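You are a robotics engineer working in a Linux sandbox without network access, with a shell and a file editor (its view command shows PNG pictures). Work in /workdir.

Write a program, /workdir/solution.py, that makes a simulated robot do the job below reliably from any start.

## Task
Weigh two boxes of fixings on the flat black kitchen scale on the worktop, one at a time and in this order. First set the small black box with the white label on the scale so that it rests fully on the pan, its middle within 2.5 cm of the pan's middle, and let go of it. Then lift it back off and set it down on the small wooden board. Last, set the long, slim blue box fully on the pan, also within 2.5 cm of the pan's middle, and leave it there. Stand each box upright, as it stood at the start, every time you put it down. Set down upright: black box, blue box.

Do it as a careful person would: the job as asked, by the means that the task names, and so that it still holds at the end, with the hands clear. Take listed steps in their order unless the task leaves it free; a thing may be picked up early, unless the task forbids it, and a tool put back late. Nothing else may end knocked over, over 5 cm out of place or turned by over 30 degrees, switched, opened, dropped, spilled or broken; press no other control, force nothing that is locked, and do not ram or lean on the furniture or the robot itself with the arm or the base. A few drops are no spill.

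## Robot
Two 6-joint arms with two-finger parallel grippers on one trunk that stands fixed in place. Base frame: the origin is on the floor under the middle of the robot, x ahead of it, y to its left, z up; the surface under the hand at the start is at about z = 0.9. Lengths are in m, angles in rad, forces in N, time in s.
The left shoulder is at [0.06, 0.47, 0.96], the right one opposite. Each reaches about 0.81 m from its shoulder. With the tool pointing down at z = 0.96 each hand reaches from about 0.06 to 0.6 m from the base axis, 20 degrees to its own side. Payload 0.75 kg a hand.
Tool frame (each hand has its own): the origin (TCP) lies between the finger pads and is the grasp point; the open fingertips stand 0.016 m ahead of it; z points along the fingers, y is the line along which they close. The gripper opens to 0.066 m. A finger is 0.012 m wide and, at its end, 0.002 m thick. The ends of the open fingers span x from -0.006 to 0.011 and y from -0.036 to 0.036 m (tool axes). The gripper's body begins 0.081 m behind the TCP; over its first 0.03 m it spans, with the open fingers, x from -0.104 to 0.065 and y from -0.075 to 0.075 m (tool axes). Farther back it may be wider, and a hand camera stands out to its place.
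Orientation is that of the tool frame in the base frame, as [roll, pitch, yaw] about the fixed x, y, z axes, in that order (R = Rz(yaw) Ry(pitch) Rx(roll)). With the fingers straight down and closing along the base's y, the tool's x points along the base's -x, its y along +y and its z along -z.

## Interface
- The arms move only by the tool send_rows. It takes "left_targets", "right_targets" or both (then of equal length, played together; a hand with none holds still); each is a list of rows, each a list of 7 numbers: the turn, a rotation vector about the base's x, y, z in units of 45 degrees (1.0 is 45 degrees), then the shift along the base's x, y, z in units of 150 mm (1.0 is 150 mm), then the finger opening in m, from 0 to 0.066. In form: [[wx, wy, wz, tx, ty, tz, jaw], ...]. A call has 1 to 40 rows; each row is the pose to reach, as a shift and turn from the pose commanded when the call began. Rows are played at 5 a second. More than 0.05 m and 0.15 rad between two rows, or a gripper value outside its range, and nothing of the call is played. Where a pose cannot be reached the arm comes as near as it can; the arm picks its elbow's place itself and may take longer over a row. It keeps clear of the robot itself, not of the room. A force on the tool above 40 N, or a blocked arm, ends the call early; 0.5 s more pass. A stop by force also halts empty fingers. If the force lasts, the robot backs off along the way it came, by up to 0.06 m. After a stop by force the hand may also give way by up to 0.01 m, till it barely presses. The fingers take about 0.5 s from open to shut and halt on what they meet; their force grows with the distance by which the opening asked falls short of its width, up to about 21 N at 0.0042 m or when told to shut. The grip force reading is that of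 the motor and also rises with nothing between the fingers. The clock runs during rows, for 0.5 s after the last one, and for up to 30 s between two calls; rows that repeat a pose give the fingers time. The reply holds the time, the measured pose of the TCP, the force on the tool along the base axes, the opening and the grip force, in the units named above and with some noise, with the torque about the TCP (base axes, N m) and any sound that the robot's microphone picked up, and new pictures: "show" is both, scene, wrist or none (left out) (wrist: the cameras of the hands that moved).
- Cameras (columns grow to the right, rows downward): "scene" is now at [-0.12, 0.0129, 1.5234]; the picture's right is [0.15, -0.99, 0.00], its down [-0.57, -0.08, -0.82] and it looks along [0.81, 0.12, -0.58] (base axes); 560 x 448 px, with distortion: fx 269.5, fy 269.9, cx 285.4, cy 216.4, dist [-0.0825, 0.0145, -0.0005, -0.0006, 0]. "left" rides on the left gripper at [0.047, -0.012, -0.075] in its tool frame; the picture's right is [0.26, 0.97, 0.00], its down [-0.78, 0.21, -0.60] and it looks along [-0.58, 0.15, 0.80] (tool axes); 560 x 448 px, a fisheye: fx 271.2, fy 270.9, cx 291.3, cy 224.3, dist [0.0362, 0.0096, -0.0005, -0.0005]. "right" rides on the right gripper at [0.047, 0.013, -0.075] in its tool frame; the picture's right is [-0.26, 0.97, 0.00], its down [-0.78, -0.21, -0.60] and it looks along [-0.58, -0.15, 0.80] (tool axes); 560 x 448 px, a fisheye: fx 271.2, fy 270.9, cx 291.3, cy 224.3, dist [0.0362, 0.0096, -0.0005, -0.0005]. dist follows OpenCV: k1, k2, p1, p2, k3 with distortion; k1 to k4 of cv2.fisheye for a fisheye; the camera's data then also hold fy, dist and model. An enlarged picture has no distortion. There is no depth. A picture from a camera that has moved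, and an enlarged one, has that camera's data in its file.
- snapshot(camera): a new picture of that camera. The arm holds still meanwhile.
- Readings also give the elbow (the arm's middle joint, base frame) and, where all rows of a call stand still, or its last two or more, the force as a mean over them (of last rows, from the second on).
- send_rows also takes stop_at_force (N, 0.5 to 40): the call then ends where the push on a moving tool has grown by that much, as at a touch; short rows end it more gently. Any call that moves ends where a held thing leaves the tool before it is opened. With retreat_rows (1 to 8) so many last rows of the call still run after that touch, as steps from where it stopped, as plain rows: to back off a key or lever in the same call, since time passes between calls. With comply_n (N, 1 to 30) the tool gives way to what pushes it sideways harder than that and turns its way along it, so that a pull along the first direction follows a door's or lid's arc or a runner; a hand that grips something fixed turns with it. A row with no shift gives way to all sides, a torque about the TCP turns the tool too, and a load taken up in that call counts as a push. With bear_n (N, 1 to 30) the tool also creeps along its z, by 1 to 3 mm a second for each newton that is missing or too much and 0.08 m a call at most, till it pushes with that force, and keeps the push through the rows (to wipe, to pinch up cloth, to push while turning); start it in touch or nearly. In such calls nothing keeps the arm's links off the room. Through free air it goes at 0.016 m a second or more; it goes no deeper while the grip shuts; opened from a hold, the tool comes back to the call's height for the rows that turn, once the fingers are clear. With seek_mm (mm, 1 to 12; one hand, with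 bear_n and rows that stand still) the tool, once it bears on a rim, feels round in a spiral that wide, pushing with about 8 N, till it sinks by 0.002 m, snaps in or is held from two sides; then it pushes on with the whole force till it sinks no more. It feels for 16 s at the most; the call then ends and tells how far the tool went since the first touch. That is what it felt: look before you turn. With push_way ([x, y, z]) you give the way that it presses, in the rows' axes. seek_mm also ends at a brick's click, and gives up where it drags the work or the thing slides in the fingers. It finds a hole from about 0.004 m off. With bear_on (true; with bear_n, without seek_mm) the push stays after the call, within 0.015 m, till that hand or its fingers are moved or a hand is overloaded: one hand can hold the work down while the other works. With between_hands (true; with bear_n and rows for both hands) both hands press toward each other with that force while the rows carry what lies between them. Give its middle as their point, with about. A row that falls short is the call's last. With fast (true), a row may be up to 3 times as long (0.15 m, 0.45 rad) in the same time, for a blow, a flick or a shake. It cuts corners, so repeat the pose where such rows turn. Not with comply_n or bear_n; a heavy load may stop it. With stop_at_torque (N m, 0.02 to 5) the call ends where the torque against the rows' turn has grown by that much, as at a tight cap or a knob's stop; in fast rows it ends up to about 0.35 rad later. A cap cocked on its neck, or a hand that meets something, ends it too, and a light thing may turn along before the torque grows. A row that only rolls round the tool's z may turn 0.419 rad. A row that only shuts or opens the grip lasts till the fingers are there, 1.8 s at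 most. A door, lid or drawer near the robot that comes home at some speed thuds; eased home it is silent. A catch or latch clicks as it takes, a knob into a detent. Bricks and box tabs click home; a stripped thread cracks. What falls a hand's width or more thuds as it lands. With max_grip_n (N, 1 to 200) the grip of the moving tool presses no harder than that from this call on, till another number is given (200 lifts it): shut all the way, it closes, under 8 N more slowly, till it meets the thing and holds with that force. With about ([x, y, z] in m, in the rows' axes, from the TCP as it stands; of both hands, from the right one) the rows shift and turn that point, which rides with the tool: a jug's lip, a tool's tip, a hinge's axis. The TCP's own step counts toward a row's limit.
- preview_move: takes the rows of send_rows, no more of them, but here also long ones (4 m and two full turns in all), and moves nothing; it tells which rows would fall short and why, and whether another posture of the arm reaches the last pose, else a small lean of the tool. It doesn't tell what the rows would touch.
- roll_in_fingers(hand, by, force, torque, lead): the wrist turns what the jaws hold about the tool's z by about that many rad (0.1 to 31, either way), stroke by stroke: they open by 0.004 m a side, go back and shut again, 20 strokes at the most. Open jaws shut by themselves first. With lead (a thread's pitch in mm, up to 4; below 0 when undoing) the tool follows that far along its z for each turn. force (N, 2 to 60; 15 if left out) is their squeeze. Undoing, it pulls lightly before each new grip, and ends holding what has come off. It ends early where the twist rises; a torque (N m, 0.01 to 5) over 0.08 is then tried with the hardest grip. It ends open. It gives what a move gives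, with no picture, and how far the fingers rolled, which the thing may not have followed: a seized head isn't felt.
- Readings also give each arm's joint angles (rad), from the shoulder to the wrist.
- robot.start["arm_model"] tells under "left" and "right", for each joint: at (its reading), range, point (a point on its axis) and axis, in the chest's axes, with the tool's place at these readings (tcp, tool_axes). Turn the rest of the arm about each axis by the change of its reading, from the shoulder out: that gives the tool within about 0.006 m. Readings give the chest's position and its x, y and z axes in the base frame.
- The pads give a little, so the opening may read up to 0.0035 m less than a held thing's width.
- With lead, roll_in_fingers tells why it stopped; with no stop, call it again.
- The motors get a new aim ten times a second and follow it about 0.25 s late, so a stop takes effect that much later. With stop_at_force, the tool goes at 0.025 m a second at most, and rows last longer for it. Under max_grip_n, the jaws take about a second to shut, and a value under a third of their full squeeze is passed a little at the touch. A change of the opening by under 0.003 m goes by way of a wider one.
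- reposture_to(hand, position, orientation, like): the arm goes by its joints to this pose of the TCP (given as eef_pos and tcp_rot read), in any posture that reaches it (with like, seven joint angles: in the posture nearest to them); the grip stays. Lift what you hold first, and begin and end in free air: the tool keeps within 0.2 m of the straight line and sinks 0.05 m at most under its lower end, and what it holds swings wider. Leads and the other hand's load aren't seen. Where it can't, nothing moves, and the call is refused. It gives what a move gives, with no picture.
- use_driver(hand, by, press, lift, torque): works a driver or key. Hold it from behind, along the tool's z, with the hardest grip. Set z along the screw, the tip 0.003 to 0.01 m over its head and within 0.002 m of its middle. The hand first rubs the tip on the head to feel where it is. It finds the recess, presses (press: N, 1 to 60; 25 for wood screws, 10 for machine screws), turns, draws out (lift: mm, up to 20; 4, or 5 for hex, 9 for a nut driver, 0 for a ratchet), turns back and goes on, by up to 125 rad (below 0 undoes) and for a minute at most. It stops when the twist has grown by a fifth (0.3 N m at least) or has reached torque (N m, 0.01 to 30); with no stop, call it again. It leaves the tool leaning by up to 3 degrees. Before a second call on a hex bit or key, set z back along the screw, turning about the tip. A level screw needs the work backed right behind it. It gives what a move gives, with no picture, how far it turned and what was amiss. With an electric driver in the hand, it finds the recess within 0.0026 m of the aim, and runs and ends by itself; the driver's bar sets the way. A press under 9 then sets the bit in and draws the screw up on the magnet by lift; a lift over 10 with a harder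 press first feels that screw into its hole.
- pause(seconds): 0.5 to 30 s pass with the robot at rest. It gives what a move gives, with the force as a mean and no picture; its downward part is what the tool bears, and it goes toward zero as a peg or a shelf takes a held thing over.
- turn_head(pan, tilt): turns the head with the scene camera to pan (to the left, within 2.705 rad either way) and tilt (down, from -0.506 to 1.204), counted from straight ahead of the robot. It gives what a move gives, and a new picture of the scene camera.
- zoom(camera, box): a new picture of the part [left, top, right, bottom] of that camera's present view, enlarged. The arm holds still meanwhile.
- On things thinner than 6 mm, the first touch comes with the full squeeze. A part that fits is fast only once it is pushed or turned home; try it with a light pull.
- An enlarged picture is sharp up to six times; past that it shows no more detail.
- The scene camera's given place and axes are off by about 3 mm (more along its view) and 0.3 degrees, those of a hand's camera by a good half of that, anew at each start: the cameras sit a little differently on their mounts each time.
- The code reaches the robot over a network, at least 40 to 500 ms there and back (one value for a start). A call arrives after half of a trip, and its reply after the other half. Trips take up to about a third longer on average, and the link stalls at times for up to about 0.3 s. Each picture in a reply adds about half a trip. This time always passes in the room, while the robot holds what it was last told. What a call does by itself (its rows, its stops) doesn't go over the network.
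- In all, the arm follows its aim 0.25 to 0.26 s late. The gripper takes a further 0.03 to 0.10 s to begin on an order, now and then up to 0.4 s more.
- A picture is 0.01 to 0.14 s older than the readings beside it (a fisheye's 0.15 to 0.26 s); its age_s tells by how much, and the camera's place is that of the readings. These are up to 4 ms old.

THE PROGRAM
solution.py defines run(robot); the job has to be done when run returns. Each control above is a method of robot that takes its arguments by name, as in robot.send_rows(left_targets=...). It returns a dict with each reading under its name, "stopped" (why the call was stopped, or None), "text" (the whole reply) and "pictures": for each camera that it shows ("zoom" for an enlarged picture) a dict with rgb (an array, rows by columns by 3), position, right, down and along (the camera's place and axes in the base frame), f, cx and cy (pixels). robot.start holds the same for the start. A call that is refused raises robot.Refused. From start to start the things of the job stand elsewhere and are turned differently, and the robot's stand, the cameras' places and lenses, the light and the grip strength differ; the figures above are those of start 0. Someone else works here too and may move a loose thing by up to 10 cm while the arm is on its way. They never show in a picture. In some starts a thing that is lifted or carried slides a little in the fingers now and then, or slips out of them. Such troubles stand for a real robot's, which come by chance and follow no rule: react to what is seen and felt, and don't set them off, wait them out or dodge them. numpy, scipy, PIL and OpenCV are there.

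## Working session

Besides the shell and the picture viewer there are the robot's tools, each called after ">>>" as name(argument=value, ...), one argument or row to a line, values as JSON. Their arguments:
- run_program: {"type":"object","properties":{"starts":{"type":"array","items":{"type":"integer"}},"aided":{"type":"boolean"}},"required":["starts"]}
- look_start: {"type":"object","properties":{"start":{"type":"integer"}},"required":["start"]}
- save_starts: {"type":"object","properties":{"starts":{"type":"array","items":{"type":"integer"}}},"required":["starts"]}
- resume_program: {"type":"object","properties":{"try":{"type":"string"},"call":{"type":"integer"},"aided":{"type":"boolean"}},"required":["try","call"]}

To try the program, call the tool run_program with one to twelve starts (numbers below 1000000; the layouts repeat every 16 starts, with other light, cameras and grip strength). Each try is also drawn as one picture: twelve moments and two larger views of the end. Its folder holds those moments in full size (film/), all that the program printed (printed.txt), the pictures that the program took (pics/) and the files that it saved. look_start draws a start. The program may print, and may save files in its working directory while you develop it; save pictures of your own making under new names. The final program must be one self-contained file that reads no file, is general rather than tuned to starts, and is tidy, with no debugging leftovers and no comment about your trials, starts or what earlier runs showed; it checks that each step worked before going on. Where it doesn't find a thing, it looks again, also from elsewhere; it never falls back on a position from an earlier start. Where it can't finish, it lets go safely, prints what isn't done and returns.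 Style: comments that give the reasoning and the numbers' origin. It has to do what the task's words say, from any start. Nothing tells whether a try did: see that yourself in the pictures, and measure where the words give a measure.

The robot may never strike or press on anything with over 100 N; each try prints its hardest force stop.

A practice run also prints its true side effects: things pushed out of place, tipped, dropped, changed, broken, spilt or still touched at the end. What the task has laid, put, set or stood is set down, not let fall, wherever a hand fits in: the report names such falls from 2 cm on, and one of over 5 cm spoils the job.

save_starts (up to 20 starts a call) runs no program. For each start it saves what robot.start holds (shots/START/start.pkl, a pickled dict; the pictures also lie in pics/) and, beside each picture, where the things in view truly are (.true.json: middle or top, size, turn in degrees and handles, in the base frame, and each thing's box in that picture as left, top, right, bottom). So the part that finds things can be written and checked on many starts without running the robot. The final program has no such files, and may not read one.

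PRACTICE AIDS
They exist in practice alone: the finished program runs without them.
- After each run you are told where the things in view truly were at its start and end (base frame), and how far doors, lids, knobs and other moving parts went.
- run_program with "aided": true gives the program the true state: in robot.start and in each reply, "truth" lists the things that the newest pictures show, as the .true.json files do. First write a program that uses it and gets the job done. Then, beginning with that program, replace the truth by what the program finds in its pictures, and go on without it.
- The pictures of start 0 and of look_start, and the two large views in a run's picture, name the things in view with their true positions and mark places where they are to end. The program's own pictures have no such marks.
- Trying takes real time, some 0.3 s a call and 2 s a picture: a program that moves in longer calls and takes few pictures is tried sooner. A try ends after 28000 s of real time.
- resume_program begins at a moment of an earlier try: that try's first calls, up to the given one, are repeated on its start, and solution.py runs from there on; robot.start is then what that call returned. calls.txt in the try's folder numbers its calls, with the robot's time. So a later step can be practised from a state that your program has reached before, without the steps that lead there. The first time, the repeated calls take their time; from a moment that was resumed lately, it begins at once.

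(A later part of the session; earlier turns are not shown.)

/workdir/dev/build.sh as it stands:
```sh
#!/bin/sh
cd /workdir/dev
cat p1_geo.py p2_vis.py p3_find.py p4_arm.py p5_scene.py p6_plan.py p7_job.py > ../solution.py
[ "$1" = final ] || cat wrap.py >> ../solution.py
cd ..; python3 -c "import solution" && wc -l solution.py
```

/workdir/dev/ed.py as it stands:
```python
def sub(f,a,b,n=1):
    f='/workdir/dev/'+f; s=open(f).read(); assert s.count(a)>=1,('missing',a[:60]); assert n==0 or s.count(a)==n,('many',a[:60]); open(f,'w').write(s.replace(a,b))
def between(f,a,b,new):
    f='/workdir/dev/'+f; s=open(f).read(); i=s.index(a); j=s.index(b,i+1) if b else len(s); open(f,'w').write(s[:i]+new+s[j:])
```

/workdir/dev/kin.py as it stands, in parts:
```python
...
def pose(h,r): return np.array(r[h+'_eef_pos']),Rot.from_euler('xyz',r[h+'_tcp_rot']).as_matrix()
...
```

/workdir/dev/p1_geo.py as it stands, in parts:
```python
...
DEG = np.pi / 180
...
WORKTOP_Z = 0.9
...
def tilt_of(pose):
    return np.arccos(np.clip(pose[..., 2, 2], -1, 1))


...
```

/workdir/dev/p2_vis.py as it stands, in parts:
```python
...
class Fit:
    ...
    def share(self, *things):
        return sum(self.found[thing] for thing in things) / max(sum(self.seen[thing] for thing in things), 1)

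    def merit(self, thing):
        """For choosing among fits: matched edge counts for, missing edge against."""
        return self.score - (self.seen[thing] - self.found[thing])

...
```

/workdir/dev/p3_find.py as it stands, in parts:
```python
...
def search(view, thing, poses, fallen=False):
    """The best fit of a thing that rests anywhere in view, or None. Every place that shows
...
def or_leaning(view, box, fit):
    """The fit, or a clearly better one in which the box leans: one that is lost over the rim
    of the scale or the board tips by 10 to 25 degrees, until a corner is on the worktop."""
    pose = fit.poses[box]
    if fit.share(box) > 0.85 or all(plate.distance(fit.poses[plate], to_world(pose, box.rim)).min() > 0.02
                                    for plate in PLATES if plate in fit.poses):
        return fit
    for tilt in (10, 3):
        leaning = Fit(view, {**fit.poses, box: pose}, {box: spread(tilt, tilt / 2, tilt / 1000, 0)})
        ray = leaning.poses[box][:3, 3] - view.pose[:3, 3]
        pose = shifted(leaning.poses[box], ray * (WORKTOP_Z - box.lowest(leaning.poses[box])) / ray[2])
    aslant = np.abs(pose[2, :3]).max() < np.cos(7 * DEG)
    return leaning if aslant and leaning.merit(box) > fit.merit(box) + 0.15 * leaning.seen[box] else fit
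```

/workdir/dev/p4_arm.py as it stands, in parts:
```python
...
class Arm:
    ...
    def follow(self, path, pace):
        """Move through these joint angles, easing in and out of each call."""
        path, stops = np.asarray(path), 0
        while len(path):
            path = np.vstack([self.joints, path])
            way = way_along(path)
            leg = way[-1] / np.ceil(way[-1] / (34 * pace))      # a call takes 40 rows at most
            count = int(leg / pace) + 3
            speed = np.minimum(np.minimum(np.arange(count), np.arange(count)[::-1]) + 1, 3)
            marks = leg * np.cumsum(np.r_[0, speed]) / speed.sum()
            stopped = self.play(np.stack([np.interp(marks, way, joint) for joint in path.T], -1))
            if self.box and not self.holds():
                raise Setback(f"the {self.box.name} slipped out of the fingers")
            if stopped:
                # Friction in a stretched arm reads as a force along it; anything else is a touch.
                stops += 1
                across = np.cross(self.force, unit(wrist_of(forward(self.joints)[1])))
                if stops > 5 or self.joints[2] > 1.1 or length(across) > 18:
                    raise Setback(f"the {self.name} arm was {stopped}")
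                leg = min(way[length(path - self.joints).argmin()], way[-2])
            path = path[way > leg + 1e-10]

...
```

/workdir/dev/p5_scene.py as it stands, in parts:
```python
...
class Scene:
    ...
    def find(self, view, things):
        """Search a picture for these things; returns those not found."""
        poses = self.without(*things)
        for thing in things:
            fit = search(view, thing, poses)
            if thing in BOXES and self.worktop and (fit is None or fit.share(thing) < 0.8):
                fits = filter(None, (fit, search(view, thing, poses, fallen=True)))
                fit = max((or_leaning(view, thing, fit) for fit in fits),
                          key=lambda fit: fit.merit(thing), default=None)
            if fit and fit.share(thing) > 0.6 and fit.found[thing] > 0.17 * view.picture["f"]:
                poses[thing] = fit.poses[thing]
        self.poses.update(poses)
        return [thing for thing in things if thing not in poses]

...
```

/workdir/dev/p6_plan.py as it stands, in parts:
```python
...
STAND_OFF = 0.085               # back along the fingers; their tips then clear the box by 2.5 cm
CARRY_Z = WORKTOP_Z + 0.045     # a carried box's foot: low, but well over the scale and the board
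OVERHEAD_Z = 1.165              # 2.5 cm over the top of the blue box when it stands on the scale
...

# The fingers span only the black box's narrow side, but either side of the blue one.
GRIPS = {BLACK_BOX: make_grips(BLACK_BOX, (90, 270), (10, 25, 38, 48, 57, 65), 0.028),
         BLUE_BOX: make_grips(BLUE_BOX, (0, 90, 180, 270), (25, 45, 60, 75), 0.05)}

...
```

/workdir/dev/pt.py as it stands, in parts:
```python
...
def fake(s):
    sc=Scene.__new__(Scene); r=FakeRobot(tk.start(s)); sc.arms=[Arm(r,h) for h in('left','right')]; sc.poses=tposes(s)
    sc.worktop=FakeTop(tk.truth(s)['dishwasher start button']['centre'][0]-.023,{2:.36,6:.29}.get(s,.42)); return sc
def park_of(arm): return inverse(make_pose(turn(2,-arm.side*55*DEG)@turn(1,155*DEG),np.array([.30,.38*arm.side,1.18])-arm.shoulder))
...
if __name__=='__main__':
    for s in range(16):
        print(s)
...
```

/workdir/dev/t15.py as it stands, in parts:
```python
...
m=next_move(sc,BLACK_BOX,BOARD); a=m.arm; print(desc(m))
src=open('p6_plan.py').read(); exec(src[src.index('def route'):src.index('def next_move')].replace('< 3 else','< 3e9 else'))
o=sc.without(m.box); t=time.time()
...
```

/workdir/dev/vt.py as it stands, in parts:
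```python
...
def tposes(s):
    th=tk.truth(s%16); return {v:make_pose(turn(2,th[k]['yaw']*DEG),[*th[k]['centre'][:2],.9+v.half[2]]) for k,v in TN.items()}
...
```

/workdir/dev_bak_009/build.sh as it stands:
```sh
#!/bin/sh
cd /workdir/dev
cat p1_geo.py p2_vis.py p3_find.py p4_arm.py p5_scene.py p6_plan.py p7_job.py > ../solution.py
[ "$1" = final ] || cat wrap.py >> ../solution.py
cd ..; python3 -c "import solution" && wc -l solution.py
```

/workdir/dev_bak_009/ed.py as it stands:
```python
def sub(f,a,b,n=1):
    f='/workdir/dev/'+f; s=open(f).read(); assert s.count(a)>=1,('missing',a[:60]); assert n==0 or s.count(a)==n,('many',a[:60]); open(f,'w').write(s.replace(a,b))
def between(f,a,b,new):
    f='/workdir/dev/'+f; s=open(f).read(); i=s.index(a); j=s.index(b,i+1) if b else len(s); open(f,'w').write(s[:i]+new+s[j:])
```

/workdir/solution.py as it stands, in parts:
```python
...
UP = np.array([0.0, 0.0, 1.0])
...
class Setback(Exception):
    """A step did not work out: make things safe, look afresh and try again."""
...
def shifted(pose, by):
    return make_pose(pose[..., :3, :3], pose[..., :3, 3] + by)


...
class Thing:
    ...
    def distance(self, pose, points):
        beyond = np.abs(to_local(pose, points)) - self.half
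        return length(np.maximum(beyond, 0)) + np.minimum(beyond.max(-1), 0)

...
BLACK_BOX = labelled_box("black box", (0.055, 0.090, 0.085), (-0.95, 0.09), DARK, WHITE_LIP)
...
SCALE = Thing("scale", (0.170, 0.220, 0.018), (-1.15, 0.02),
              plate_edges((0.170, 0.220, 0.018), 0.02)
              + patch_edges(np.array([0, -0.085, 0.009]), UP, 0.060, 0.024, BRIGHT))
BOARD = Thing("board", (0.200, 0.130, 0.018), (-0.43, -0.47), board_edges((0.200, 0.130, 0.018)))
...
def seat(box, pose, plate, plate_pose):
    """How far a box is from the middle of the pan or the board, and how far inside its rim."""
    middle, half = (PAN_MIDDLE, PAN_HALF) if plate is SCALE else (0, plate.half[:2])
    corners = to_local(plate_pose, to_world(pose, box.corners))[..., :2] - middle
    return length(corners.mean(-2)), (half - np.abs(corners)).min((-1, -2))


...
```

```bash
cd /workdir/dev; python3 - <<'E'
from ed import *
sub('p6_plan.py','CARRY_Z = WORKTOP_Z + 0.045 ','CARRY_Z = WORKTOP_Z + 0.042 ')
sub('p6_plan.py','''# The fingers span only the black box's narrow side, but either side of the blue one.
''','''# The fingers span only the black box's narrow side, but either side of the blue one.
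# They reach well down, so that a box that slides until it lands on a rim is still between them.
''')
sub('p6_plan.py','65), 0.028)','65), 0.037)')
sub('p4_arm.py','''        path, stops = np.asarray(path), 0
''','''        path, stops = np.asarray(path), 0
        # A call takes 40 rows at most. Under a load the arm sags by up to 15 mm, more the
        # farther it reaches; short calls, each from where the arm has got to, make up for that.
        longest = 0.12 if self.box else 34 * pace
''')
sub('p4_arm.py','''np.ceil(way[-1] / (34 * pace))      # a call takes 40 rows at most''','''np.ceil(way[-1] / longest)''')
sub('pt.py','sc.poses=tposes(s)\n','sc.poses=tposes(s); sc.setbacks=0\n')
E
sed -i 's/for s in range(16):/for s in (map(int,sys.argv[1:]) if len(sys.argv)>1 else range(16)):/; 1i import sys' pt.py
(python3 pt.py 0 1 2 3 4 5 6 7 > /tmp/a.txt &  python3 pt.py 8 9 10 11 12 13 14 15 > /tmp/b.txt; wait); cat /tmp/a.txt /tmp/b.txt | sed 's/  */ /g' | cut -c1-170
```

```text
0
 R blac lean 38 az 0->0 [0.36 0.02]->[ 0.5 -0.23] [0.03 0.02] 169/0.0 107/0.0 74/0.0 277/0.0 315/0.0 rise 0 q3 1.01 q5 0.79 off 0 1.1s 1.4s
 R blac lean 65 az 0->20 [ 0.5 -0.23]->[ 0.61 -0.01] [0.06 0.11] 351/0.0 285/0.0 128/0.0 110/0.0 169/0.0 rise 0 q3 0.97 q5 0.51 off 0 1.1s 1.4s
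 R blue lean 60 az 64->64 [0.4 0.16]->[ 0.5 -0.23] [0.96 0.05] 229/0.0 200/0.0 113/0.0 295/0.0 322/0.0 rise 0 q3 0.76 q5 0.58 off 0 1.3s 1.4s
1
 L blac lean 57 az 0->-40 [0.35 0.08]->[ 0.49 -0.08] [0.05 0.09] 60/0.0 105/0.0 55/0.0 63/0.0 59/0.0 rise 0 q3 1.06 q5 0.48 off 0 1.0s 1.5s
 L blue lean 45 az 25->25 [0.37 0.22]->[0.61 0.35] [0.03 0.03] 293/0.0 265/0.0 236/0.0 318/0.0 361/0.0 rise 0 q3 1.08 q5 1.19 8.1s 1.5s
 L blac lean 57 az -40->0 [ 0.49 -0.08]->[0.59 0.22] [0.09 0.05] 141/0.0 282/0.0 57/0.0 100/0.0 116/0.0 rise 0 q3 1.06 q5 0.48 off 0 1.1s 1.4s
 L blue lean 75 az 25->-35 [0.61 0.35]->[ 0.49 -0.08] [0.07 0.11] 193/0.0 88/0.0 70/0.0 219/0.0 188/0.0 rise 0 q3 1.01 q5 0.46 off 0 1.3s 1.5s
2
 R blac lean 48 az 0->0 [0.41 0.01]->[ 0.5 -0.13] [0.03 0.03] 187/0.0 153/0.0 126/0.0 255/0.0 304/0.0 rise 0 q3 1.10 q5 0.86 off 0 0.9s 1.5s
 R blac lean 65 az 0->0 [ 0.5 -0.13]->[0.46 0.02] [0.06 0.06] 294/0.0 252/0.0 108/0.0 130/0.0 200/0.0 rise 0 q3 1.08 q5 0.84 2.3s 1.5s
 L blac lean 65 az 0->20 [0.46 0.02]->[0.6 0.14] [0.06 0.64] 60/0.0 132/0.0 26/0.0 57/0.0 60/0.0 rise 0 q3 1.05 q5 1.04 off 0 0.8s 1.4s
 L blue lean 75 az -44->-44 [0.38 0.24]->[ 0.5 -0.13] [0.37 0.66] 330/0.0 274/0.0 155/0.1 180/0.0 202/0.0 rise 0 q3 0.90 q5 0.24 off 0 1.0s 1.4s
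3
 R blue lean 75 az 49->49 [0.36 0.12]->[ 0.58 -0.28] [0.25 0.07] 216/0.0 112/0.0 88/0.0 327/0.0 355/0.0 rise 0 q3 0.98 q5 0.25 6.5s 1.4s
 R blac lean 57 az 0->0 [0.43 0.02]->[ 0.5 -0.14] [0.05 0.05] 143/0.0 305/0.0 104/0.0 158/0.0 121/0.0 rise 0 q3 1.06 q5 0.80 off 0 1.0s 1.4s
 R blac lean 48 az 0->0 [ 0.5 -0.14]->[ 0.46 -0.01] [0.03 0.03] 124/0.0 147/0.0 104/0.0 264/0.0 128/0.0 rise 0 q3 1.06 q5 0.84 2.4s 1.4s
 L blac lean 57 az 0->-20 [ 0.46 -0.01]->[0.7 0.14] [0.05 0.2 ] 320/0.0 273/0.0 215/0.0 365/0.0 426/0.0 rise 0 q3 0.93 q5 0.49 off 0 1.0s 1.4s
 R blue lean 45 az 49->49 [ 0.58 -0.28]->[ 0.5 -0.14] [0.03 0.03] 487/0.0 465/0.0 319/0.0 388/0.0 406/0.0 rise 0 q3 1.22 q5 0.88 off 0 1.2s 1.5s
4
 R blue lean 45 az 88->88 [ 0.36 -0.05]->[ 0.4 -0.01] [0.03 0.03] 181/0.0 140/0.0 140/0.0 153/0.0 189/0.0 rise 0 q3 1.06 q5 1.10 6.9s 1.4s
 R blac lean 10 az 0->0 [ 0.35 -0.16]->[ 0.45 -0.31] [0. 0.] 112/0.0 70/0.0 61/0.0 193/0.0 233/0.0 rise 0 q3 1.59 q5 1.23 off 0 1.1s 1.4s
 R blac lean 48 az 0->0 [ 0.45 -0.31]->[ 0.64 -0.19] [0.03 0.03] 213/0.0 185/0.0 126/0.0 103/0.0 159/0.0 rise 0 q3 1.16 q5 0.57 off 0 1.1s 1.5s
 R blue lean 45 az 88->88 [ 0.4 -0.01]->[ 0.45 -0.31] [0.03 0.03] 236/0.0 207/0.0 137/0.0 232/0.0 250/0.0 rise 0 q3 1.06 q5 1.17 off 0 1.3s 1.4s
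5
 L blac lean 65 az 0->-20 [0.4 0.07]->[ 0.49 -0.08] [0.94 0.11] 62/0.0 53/0.0 18/0.0 98/0.0 67/0.0 rise 0 q3 0.97 q5 0.75 off 0 1.1s 1.4s
 L blue lean 60 az 28->8 [0.37 0.18]->[0.67 0.32] [0.05 0.05] 266/0.0 222/0.0 194/0.0 305/0.0 357/0.0 rise 0 q3 1.18 q5 0.73 6.0s 1.4s
 L blac lean 65 az -20->-20 [ 0.49 -0.08]->[0.7 0.13] [0.11 0.6 ] 179/0.0 372/0.0 62/0.0 60/0.0 117/0.0 rise 0 q3 0.97 q5 0.31 off 0 1.2s 1.4s
 L blue lean 75 az 8->-32 [0.67 0.32]->[ 0.49 -0.08] [0.07 0.08] 263/0.0 151/0.0 113/0.0 263/0.0 256/0.0 rise 0 q3 1.02 q5 0.53 off 0 1.4s 1.4s
6
 R blac lean 65 az 0->0 [0.48 0.03]->[ 0.55 -0.13] [0.19 0.06] 157/0.0 83/0.0 55/0.0 199/0.0 243/0.0 rise 0 q3 0.94 q5 0.76 off 0 0.7s 1.4s
 L blue lean 45 az -6->-26 [0.47 0.17]->[0.46 0.05] [0.03 0.03] 323/0.0 284/0.0 169/0.0 220/0.0 241/0.0 rise 0 q3 1.14 q5 1.00 9.4s 1.5s
 R blue lean 60 az 64->64 [0.46 0.05]->[ 0.55 -0.28] [0.05 0.05] 194/0.0 129/0.0 106/0.0 197/0.0 242/0.0 rise 0 q3 1.08 q5 0.63 3.9s 1.4s
 R blac lean 65 az 0->0 [ 0.55 -0.13]->[0.49 0.02] [0.06 0.1 ] 63/0.0 101/0.0 62/0.0 251/0.0 91/0.0 rise 0 q3 0.98 q5 0.76 1.1s 1.5s
 L blac lean 48 az 0->0 [0.49 0.02]->[0.64 0.19] [0.04 0.03] 288/0.0 250/0.0 220/0.0 358/0.0 411/0.0 rise 0 q3 1.01 q5 0.78 off 0 0.7s 1.5s
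 R blue lean 45 az 64->44 [ 0.55 -0.28]->[ 0.55 -0.13] [0.03 0.03] 516/0.0 499/0.0 291/0.0 354/0.0 372/0.0 rise 0 q3 1.12 q5 0.93 off 0 0.9s 1.4s
7
 R blac lean 38 az 0->0 [0.3 0.01]->[ 0.45 -0.17] [0.02 0.02] 197/0.0 152/0.0 120/0.0 269/0.0 307/0.0 rise 0 q3 1.17 q5 0.90 off 0 1.1s 1.4s
 R blac lean 65 az 0->60 [ 0.45 -0.17]->[0.54 0.09] [0.06 0.35] 344/0.0 275/0.0 139/0.2 169/0.0 210/0.0 rise 0 q3 0.91 q5 0.25 off 0 1.0s 1.4s
 R blue lean 75 az 45->65 [0.34 0.21]->[ 0.45 -0.17] [0.95 0.07] 233/0.0 211/0.0 109/0.1 326/0.0 369/0.0 rise 0 q3 0.77 q5 0.23 off 0 1.3s 1.4s
8
 R blac lean 57 az 0->0 [0.41 0.03]->[ 0.45 -0.13] [0.05 0.05] 197/0.0 142/0.0 109/0.0 266/0.0 298/0.0 rise 0 q3 1.06 q5 0.88 off 0 1.1s 1.5s
 L blue lean 45 az -50->-50 [0.41 0.23]->[0.58 0.32] [0.03 0.03] 389/0.0 378/0.0 325/0.0 457/0.0 469/0.0 rise 0 q3 1.25 q5 0.85 5.8s 1.4s
 R blac lean 65 az 0->0 [ 0.45 -0.13]->[0.46 0.02] [0.06 0.06] 419/0.0 400/0.0 255/0.0 295/0.0 338/0.0 rise 0 q3 1.08 q5 0.91 2.5s 1.4s
 L blac lean 57 az 0->-40 [0.46 0.02]->[0.67 0.08] [0.05 0.19] 123/0.0 293/0.0 67/0.0 50/0.0 95/0.0 rise 0 q3 0.93 q5 0.44 off 0 1.0s 1.4s
 L blue lean 75 az -50->-70 [0.58 0.32]->[ 0.45 -0.13] [0.07 0.21] 332/0.0 284/0.0 108/0.0 198/0.0 273/0.0 rise 0 q3 0.97 q5 0.40 off 0 1.3s 1.4s
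9
 R blac lean 25 az 0->0 [ 0.34 -0.01]->[ 0.45 -0.25] [0.01 0.01] 172/0.0 114/0.0 93/0.0 304/0.0 345/0.0 rise 0 q3 1.13 q5 0.99 off 0 1.1s 1.4s
 R blac lean 65 az 0->60 [ 0.45 -0.25]->[0.61 0.02] [0.06 0.4 ] 340/0.0 299/0.0 185/0.3 216/0.0 236/0.0 rise 0 q3 0.91 q5 0.26 off 0 1.1s 1.4s
 R blue lean 75 az 99->99 [0.38 0.17]->[ 0.45 -0.25] [1.29 0.07] 232/0.0 133/0.0 119/0.0 322/0.0 362/0.0 rise 0 q3 0.72 q5 0.90 off 0 1.4s 1.5s
10
 R blac lean 38 az 0->0 [ 0.38 -0.01]->[ 0.45 -0.14] [0.02 0.02] 183/0.0 136/0.0 112/0.0 246/0.0 299/0.0 rise 0 q3 1.15 q5 0.95 off 0 1.1s 1.5s
 R blac lean 57 az 0->80 [ 0.45 -0.14]->[0.49 0.05] [0.05 0.05] 302/0.0 252/0.0 151/0.1 207/0.0 225/0.0 rise 0 q3 1.05 q5 0.40 2.5s 1.4s
 L blac lean 57 az -100->-100 [0.49 0.05]->[0.53 0.18] [0.63 0.05] 67/0.0 41/0.0 26/0.0 100/0.0 82/0.0 rise 0 q3 1.11 q5 1.20 off 0 1.0s 1.4s
 L blue lean 75 az -59->-39 [0.36 0.21]->[ 0.45 -0.14] [0.07 0.41] 262/0.0 189/0.0 113/0.3 213/0.0 178/0.0 rise 0 q3 0.92 q5 0.26 off 0 1.7s 1.4s
11
 L blac lean 65 az 0->-20 [0.37 0.08]->[ 0.45 -0.07] [0.66 0.06] 59/0.0 71/0.0 25/0.0 103/0.0 64/0.0 rise 0 q3 1.17 q5 0.77 off 0 1.1s 1.4s
 L blue lean 25 az -81->-41 [0.38 0.18]->[0.52 0.35] [0.01 0.01] 298/0.0 284/0.0 236/0.0 400/0.0 412/0.0 rise 0 q3 1.22 q5 1.39 6.9s 1.4s
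 L blac lean 57 az -20->20 [ 0.45 -0.07]->[0.66 0.23] [0.05 0.11] 79/0.0 320/0.0 49/0.0 60/0.0 59/0.0 rise 0 q3 1.05 q5 0.83 off 0 1.1s 1.4s
 L blue lean 60 az -41->-41 [0.52 0.35]->[ 0.45 -0.07] [0.05 0.07] 276/0.0 229/0.0 109/0.0 300/0.0 230/0.0 rise 0 q3 1.00 q5 0.50 off 0 1.4s 1.4s
12
 R blac lean 10 az 0->0 [ 0.31 -0.08]->[ 0.45 -0.23] [0. 0.] 187/0.0 122/0.0 118/0.0 273/0.0 318/0.0 rise 0 q3 1.39 q5 1.30 off 0 1.2s 1.4s
 R blac lean 48 az 0->80 [ 0.45 -0.23]->[0.49 0.02] [0.03 0.04] 288/0.0 254/0.0 140/0.0 184/0.0 193/0.0 rise 0 q3 1.02 q5 0.48 2.7s 1.4s
 L blac lean 65 az -100->-60 [0.49 0.02]->[0.65 0.08] [0.06 0.1 ] 89/0.0 79/0.0 66/0.0 119/0.0 119/0.0 rise 0 q3 0.98 q5 0.63 off 0 1.1s 1.4s
 R blue lean 75 az 36->56 [0.33 0.14]->[ 0.45 -0.23] [0.07 0.07] 323/0.0 324/0.0 155/0.5 408/0.0 439/0.0 rise 0 q3 0.97 q5 0.25 off 0 1.7s 1.4s
13
 L blac lean 65 az 0->-20 [0.4 0.07]->[ 0.5 -0.06] [0.06 0.06] 60/0.0 102/0.0 66/0.0 121/0.0 60/0.0 rise 0 q3 1.07 q5 0.71 off 0 1.0s 1.4s
 L blue lean 25 az -11->9 [0.41 0.21]->[0.52 0.32] [0.01 0.01] 276/0.0 259/0.0 224/0.0 324/0.0 348/0.0 rise 0 q3 1.18 q5 1.35 6.2s 1.4s
 L blac lean 65 az -20->0 [ 0.5 -0.06]->[0.7 0.15] [0.06 0.18] 69/0.0 259/0.0 67/0.0 70/0.0 61/0.0 rise 0 q3 0.94 q5 0.66 off 0 1.0s 1.4s
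 L blue lean 75 az 9->-31 [0.52 0.32]->[ 0.5 -0.06] [0.07 0.08] 301/0.0 240/0.0 139/0.0 250/0.0 253/0.0 rise 0 q3 1.09 q5 0.51 off 0 1.2s 1.4s
14
 R blue lean 75 az 5->-15 [0.42 0.04]->[ 0.49 -0.4 ] [0.08 0.07] 192/0.0 113/0.0 88/0.1 230/0.0 300/0.0 rise 0 q3 1.00 q5 0.71 6.3s 1.4s
 R blac lean 25 az 0->0 [ 0.43 -0.06]->[ 0.55 -0.23] [0.01 0.01] 110/0.0 248/0.0 70/0.0 64/0.0 66/0.0 rise 0 q3 1.09 q5 1.09 off 0 1.0s 1.4s
 R blac lean 48 az 0->0 [ 0.55 -0.23]->[ 0.46 -0.01] [0.03 0.03] 59/0.0 80/0.0 63/0.0 305/0.0 88/0.0 rise 0 q3 1.06 q5 0.65 2.4s 1.4s
 L blac lean 57 az 0->-20 [ 0.46 -0.01]->[0.68 0.11] [0.05 0.17] 382/0.0 323/0.0 296/0.0 456/0.0 508/0.0 rise 0 q3 0.94 q5 0.52 off 0 1.0s 1.5s
 R blue lean 45 az -15->-15 [ 0.49 -0.4 ]->[ 0.55 -0.23] [0.03 0.03] 513/0.0 486/0.0 305/0.0 330/0.0 346/0.0 rise 0 q3 1.15 q5 0.95 off 0 1.3s 1.4s
15
 R blac lean 25 az 0->0 [ 0.35 -0.01]->[ 0.5 -0.21] [0.03 0.01] 210/0.0 115/0.0 101/0.0 302/0.0 341/0.0 rise 0 q3 1.02 q5 1.06 off 0 1.0s 1.5s
 R blac lean 65 az 0->60 [ 0.5 -0.21]->[0.62 0.01] [0.06 0.5 ] 338/0.0 298/0.0 169/0.3 250/0.0 270/0.0 rise 0 q3 0.93 q5 0.25 off 0 1.0s 1.6s
 R blue lean 75 az 86->86 [0.37 0.19]->[ 0.5 -0.21] [0.53 0.07] 259/0.0 175/0.0 108/0.0 286/0.0 339/0.0 rise 0 q3 0.84 q5 0.59 off 0 1.3s 1.5s
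```

```bash
cd /workdir/dev; cat > hook_lean.py <<'E'

# test: a carry of the black box ends over a rim, and it is let go there
_nm = next_move; _sd = set_down; ONCE = [0]
def next_move(scene, box, plate):
    m = _nm(scene, box, plate)
    P = BOARD if scene.poses[BOARD][1, 3] < 0 else SCALE
    if m.box is BLACK_BOX and not ONCE[0] and seat(box, m.end, P, scene.poses[P])[1] > 0:
        ONCE[0] = 1
        for s in np.linspace(0, 1, 200):
            end = shifted(m.end, s * (m.start - m.end)[:3, 3] * [1, P is SCALE, 0] * (1.3 if P is BOARD else 1))
            if P.distance(scene.poses[P], end[None, :3, 3] * [1, 1, 0] + .909 * UP)[0] > .021: break
        m = m._replace(end=end)
    return m
def set_down(scene, arm, end):
    _sd(scene, arm, end)
    if ONCE[0] == 1:
        ONCE[0] = 2; scene.set_down.clear(); raise Setback('TEST lean')
E
./build.sh; cat hook_lean.py >> ../solution.py
```

```text
1597 solution.py
```

>>> run_program(
  starts=[0,9,4,5],
  aided=true,
)

```text
start 0: the program ran to its end; ended at 375 s after 110 calls; force stops 0; side effects: none; picture: runs/015_start0/film.png
truly, at the start (base frame, m): brad box middle [0.358, 0.021, 0.942], turned -90.0 degrees; kitchen scale pan top [0.498, -0.23, 0.918], turned -90.0 degrees; veneered panel middle [0.615, -0.01, 0.909], turned -10.0 degrees; shim box middle [0.403, 0.157, 1.01], turned 154.0 degrees; kitchen scale tare button middle [0.394, -0.285, 0.919], slid to -0.0 (shut 0.0, open 0.002); kitchen scale middle [0.48, -0.23, 0.909], turned -90.0 degrees; dishwasher start button middle [0.293, -0.258, 0.78], slid to -0.0 (shut 0.0, open 0.004)
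truly, at the end (base frame, m): brad box middle [0.483, -0.009, 0.954], turned -71.0 degrees; kitchen scale pan top [0.498, -0.23, 0.918], turned -90.0 degrees; veneered panel middle [0.615, -0.01, 0.909], turned -10.0 degrees; shim box middle [0.403, 0.157, 1.01], turned 154.0 degrees; kitchen scale tare button middle [0.394, -0.285, 0.919], slid to -0.0 (shut 0.0, open 0.002); kitchen scale middle [0.48, -0.23, 0.909], turned -90.0 degrees; screw clamp middle [0.599, 0.238, 1.471], turned -90.0 degrees; screw clamp middle [0.599, 0.592, 1.476], turned -90.0 degrees; dishwasher start button middle [0.293, -0.258, 0.78], slid to -0.0 (shut 0.0, open 0.004); clamp pad middle [0.628, 0.238, 1.455], slid to 0.0001 (shut -0.012, open 0.008); clamp arm middle [0.591, 0.238, 1.499], slid to 0.0 (shut -0.031, open 0.055); work glove middle [0.643, -0.298, 1.463]
truly, parts that move: kitchen scale tare button slides from 0 (shut) to 2 (open) mm: -0 at the start, -0 to -0 on the way, -0 at the end; dishwasher start button slides from 0 (shut) to 4 (open) mm: -0 at the start, -0 to -0 on the way, -0 at the end; clamp arm slides from -31 (shut) to 55 (open) mm: 0 at the start, 0 to 0 on the way, 0 at the end; clamp pad slides from -12 (shut) to 8 (open) mm: 0.1 at the start, 0.1 to 0.1 on the way, 0.1 at the end
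Starting afresh: TEST lean.
Starting afresh: no way is found to bring the black box to the board.
Starting afresh: no way is found to bring the black box to the board.
Starting afresh: no way is found to bring the black box to the board.
Starting afresh: no way is found to bring the black box to the board.
Starting afresh: no way is found to bring the black box to the board.
Starting afresh: no way is found to bring the black box to the board.
Not done: the black box is not set on the board.
Not done: the blue box is not set on the scale.

start 9: the program ran to its end; ended at 305 s after 65 calls; force stops 0; side effects: brad box tipped; picture: runs/015_start9/film.png
truly, at the start (base frame, m): brad box middle [0.336, -0.015, 0.942], turned -90.0 degrees; kitchen scale pan top [0.448, -0.246, 0.918], turned -90.0 degrees; veneered panel middle [0.614, 0.018, 0.909], turned -127.0 degrees; shim box middle [0.381, 0.165, 1.01], turned -81.0 degrees; kitchen scale tare button middle [0.344, -0.301, 0.919], slid to -0.0 (shut 0.0, open 0.002); kitchen scale middle [0.43, -0.246, 0.909], turned -90.0 degrees; dishwasher start button middle [0.293, -0.108, 0.78], slid to -0.0 (shut 0.0, open 0.004)
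truly, at the end (base frame, m): brad box middle [0.39, -0.077, 0.927], turned 95.0 degrees; kitchen scale pan top [0.448, -0.246, 0.918], turned -90.0 degrees; veneered panel middle [0.614, 0.018, 0.909], turned -127.0 degrees; shim box middle [0.381, 0.165, 1.01], turned -81.0 degrees; kitchen scale tare button middle [0.344, -0.301, 0.919], slid to -0.0 (shut 0.0, open 0.002); kitchen scale middle [0.43, -0.246, 0.909], turned -90.0 degrees; screw clamp middle [0.599, 0.388, 1.471], turned -90.0 degrees; clamp pad middle [0.628, 0.388, 1.455], slid to 0.0001 (shut -0.012, open 0.008); clamp arm middle [0.591, 0.388, 1.499], slid to 0.0 (shut -0.031, open 0.055)
truly, parts that move: kitchen scale tare button slides from 0 (shut) to 2 (open) mm: -0 at the start, -0 to -0 on the way, -0 at the end; dishwasher start button slides from 0 (shut) to 4 (open) mm: -0 at the start, -0 to -0 on the way, -0 at the end; clamp pad slides from -12 (shut) to 8 (open) mm: 0.1 at the start, 0.1 to 0.1 on the way, 0.1 at the end; clamp arm slides from -31 (shut) to 55 (open) mm: 0 at the start, 0 to 0 on the way, 0 at the end
Starting afresh: TEST lean.
Starting afresh: no way is found to bring the black box to the scale.
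Starting afresh: no way is found to bring the black box to the scale.
Starting afresh: no way is found to bring the black box to the scale.
Starting afresh: no way is found to bring the black box to the scale.
Starting afresh: no way is found to bring the black box to the scale.
Starting afresh: no way is found to bring the black box to the scale.
Not done: the black box is not set on the scale.
Not done: the black box is not set on the board.
Not done: the blue box is not set on the scale.

start 4: the program ran to its end; ended at 488 s after 215 calls; force stops 0; side effects: none; picture: runs/015_start4/film.png
truly, at the start (base frame, m): brad box middle [0.347, -0.162, 0.942], turned -90.0 degrees; kitchen scale pan top [0.448, -0.307, 0.918], turned -90.0 degrees; veneered panel middle [0.635, -0.186, 0.909], turned -101.0 degrees; shim box middle [0.365, -0.054, 1.01], turned -92.0 degrees; kitchen scale tare button middle [0.344, -0.362, 0.919], slid to -0.0 (shut 0.0, open 0.002); kitchen scale middle [0.43, -0.307, 0.909], turned -90.0 degrees; dishwasher start button middle [0.293, -0.258, 0.78], slid to -0.0 (shut 0.0, open 0.004)
truly, at the end (base frame, m): brad box middle [0.638, -0.184, 0.96], turned -94.0 degrees; kitchen scale pan top [0.448, -0.307, 0.918], turned -90.0 degrees; veneered panel middle [0.636, -0.186, 0.909], turned -101.0 degrees; shim box middle [0.447, -0.305, 1.028], turned -93.0 degrees; kitchen scale tare button middle [0.344, -0.362, 0.919], slid to -0.0 (shut 0.0, open 0.002); kitchen scale middle [0.43, -0.307, 0.909], turned -90.0 degrees; screw clamp middle [0.599, 0.238, 1.471], turned -90.0 degrees; screw clamp middle [0.599, 0.592, 1.476], turned -90.0 degrees; dishwasher start button middle [0.293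, -0.258, 0.78], slid to -0.0 (shut 0.0, open 0.004); work glove middle [0.643, -0.298, 1.463]; clamp arm middle [0.591, 0.238, 1.499], slid to 0.0 (shut -0.031, open 0.055)
truly, parts that move: kitchen scale tare button slides from 0 (shut) to 2 (open) mm: -0 at the start, -0 to -0 on the way, -0 at the end; dishwasher start button slides from 0 (shut) to 4 (open) mm: -0 at the start, -0 to -0 on the way, -0 at the end; clamp arm slides from -31 (shut) to 55 (open) mm: 0 at the start, 0 to 0 on the way, 0 at the end
Starting afresh: something has been moved.
Starting afresh: TEST lean.
Done: the black box was weighed and stands on the board, the blue box on the scale.

start 5: the program ran to its end; ended at 308 s after 72 calls; force stops 0; side effects: brad box tipped; picture: runs/015_start5/film.png
truly, at the start (base frame, m): brad box middle [0.4, 0.072, 0.942], turned -90.0 degrees; kitchen scale pan top [0.489, -0.08, 0.918], turned -90.0 degrees; veneered panel middle [0.704, 0.128, 0.909], turned -80.0 degrees; shim box middle [0.374, 0.18, 1.01], turned 28.0 degrees; kitchen scale tare button middle [0.385, -0.135, 0.919], slid to -0.0 (shut 0.0, open 0.002); kitchen scale middle [0.471, -0.08, 0.909], turned -90.0 degrees; dishwasher start button middle [0.293, -0.108, 0.78], slid to -0.0 (shut 0.0, open 0.004)
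truly, at the end (base frame, m): brad box middle [0.402, 0.095, 0.927], turned 92.0 degrees; kitchen scale pan top [0.489, -0.08, 0.918], turned -90.0 degrees; veneered panel middle [0.704, 0.128, 0.909], turned -80.0 degrees; shim box middle [0.374, 0.18, 1.01], turned 28.0 degrees; screw clamp middle [0.599, 0.388, 1.471], turned -90.0 degrees; kitchen scale tare button middle [0.385, -0.135, 0.919], slid to -0.0 (shut 0.0, open 0.002); clamp pad middle [0.629, 0.388, 1.455], slid to 0.0001 (shut -0.012, open 0.008); clamp arm middle [0.591, 0.388, 1.499], slid to 0.0 (shut -0.031, open 0.055)
truly, parts that move: kitchen scale tare button slides from 0 (shut) to 2 (open) mm: -0 at the start, -0 to -0 on the way, -0 at the end; dishwasher start button slides from 0 (shut) to 4 (open) mm: -0 at the start, -0 to -0 on the way, -0 at the end; clamp pad slides from -12 (shut) to 8 (open) mm: 0.1 at the start, 0.1 to 0.1 on the way, 0.1 at the end; clamp arm slides from -31 (shut) to 55 (open) mm: 0 at the start, 0 to 0 on the way, 0 at the end
Starting afresh: TEST lean.
Starting afresh: no way is found to bring the black box to the scale.
Starting afresh: no way is found to bring the black box to the scale.
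Starting afresh: no way is found to bring the black box to the scale.
Starting afresh: no way is found to bring the black box to the scale.
Starting afresh: no way is found to bring the black box to the scale.
Starting afresh: the right hand does not see the things where they were.
Not done: the black box is not set on the scale.
Not done: the black box is not set on the board.
Not done: the blue box is not set on the scale.
```

```bash
cd /workdir/dev; python3 ev.py 015 | cut -c1-900; for s in 0 9 4 5; do grep -B12 'TEST lean' ../runs/015_start$s/trace.txt | grep TRUTH | tail -1; done
```

```text
0 41:hold blac 0.91/720 apart 7 tilt 1.5 foot 940 | 91:MOVED black [-10.  -1.  -6.] | 94:SETBACK TEST lean | 97:or_leaning blac 0.68 -> 0.85 (485.5,-6.9,953.8) yaw 108.9 tilt 15.0 | 97:or_leaning blac 0.76 -> 0.88 (489.1,-6.6,951.1) yaw 108.8 tilt 84.3 | 98:SETBACK no way is found to bring the black box to the board | 101:or_leaning blac 0.68 -> 0.83 (485.4,-6.9,953.8) yaw 108.9 tilt 15.0 | 101:or_leaning blac 0.76 -> 0.88 (489.1,-6.6,951.1) yaw 108.8 tilt 84.3 | 102:SETBACK no way is found to bring the black box to the board | 103:or_leaning blac 0.69 -> 0.83 (485.5,-6.9,953.9) yaw 108.8 tilt 15.0 | 103:or_leaning blac 0.75 -> 0.88 (489.0,-6.6,951.2) yaw 108.6 tilt 84.2 | 104:SETBACK no way is found to bring the black box to the board | 105:or_leaning blac 0.68 -> 0.85 (485.3,-6.8,953.8) yaw 108.8 tilt 15.0 | 105:or_leaning blac 0.76 -> 0.88 (488.9,-6.6,951.1) yaw 108.8 tilt 84.3 | 106:
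4 51:MOVED black [ 90. -24.   0.] | 52:SETBACK something has been moved | 127:MOVED black [-15.   2.  -7.] | 130:SETBACK TEST lean | 133:or_leaning blac 0.72 -> 0.95 (538.4,-180.2,952.2) yaw -92.4 tilt 13.8 | 208:hold blue 0.96/399 apart 5 tilt 0.6 foot 920 cblac=0.1@52
5 45:MOVED black [-8.  3.  0.] | 46:MOVED black [-11.   3.   0.] | 47:MOVED black [ -4.  60. -29.] | 47:SETBACK TEST lean | 51:SETBACK no way is found to bring the black box to the scale | 55:SETBACK no way is found to bring the black box to the scale | 57:SETBACK no way is found to bring the black box to the scale | 59:SETBACK no way is found to bring the black box to the scale | 61:SETBACK no way is found to bring the black box to the scale | 70:SETBACK the right hand does not see the things where they were cblac=0.5@63 lblac=0.05@70
9 48:MOVED black [ -7.  61. -30.] | 49:SETBACK TEST lean | 53:SETBACK no way is found to bring the black box to the scale | 57:SETBACK no way is found to bring the black box to the scale | 59:SETBACK no way is found to bring the black box to the scale | 61:SETBACK no way is found to bring the black box to the scale | 63:SETBACK no way is found to bring the black box to the scale | 65:SETBACK no way is found to bring the black box to the scale 
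[94 164s]       TRUTH black box (0.483, -0.009, 0.954) -71.0 14
[48 90s]       TRUTH black box (0.39, -0.077, 0.927) 95.0 90
[128 288s]       TRUTH black box (0.535, -0.181, 0.953) -93.0 14
[47 89s]       TRUTH black box (0.402, 0.095, 0.927) 92.0 90
```

```bash
cd /workdir/dev; python3 - <<'E'
from ed import *
between('p5_scene.py','''                fits = filter(None, (fit, search''','''            if fit and fit.share(thing) > 0.6''','''                fits = fit and or_leaning(view, thing, fit), search(view, thing, poses, fallen=True)
                fit = max(filter(None, fits), key=lambda fit: fit.merit(thing), default=None)
''')
sub('p3_find.py','''    aslant = np.abs(pose[2, :3]).max() < np.cos(7 * DEG)
    return leaning if aslant and leaning.merit(box) > fit.merit(box) + 0.15 * leaning.seen[box] else fit''','''    better = leaning.merit(box) > fit.merit(box) + 0.15 * leaning.seen[box]
    return leaning if better and tilt_of(pose) > 7 * DEG else fit''')
E
./build.sh
```

```text
1596 solution.py
```

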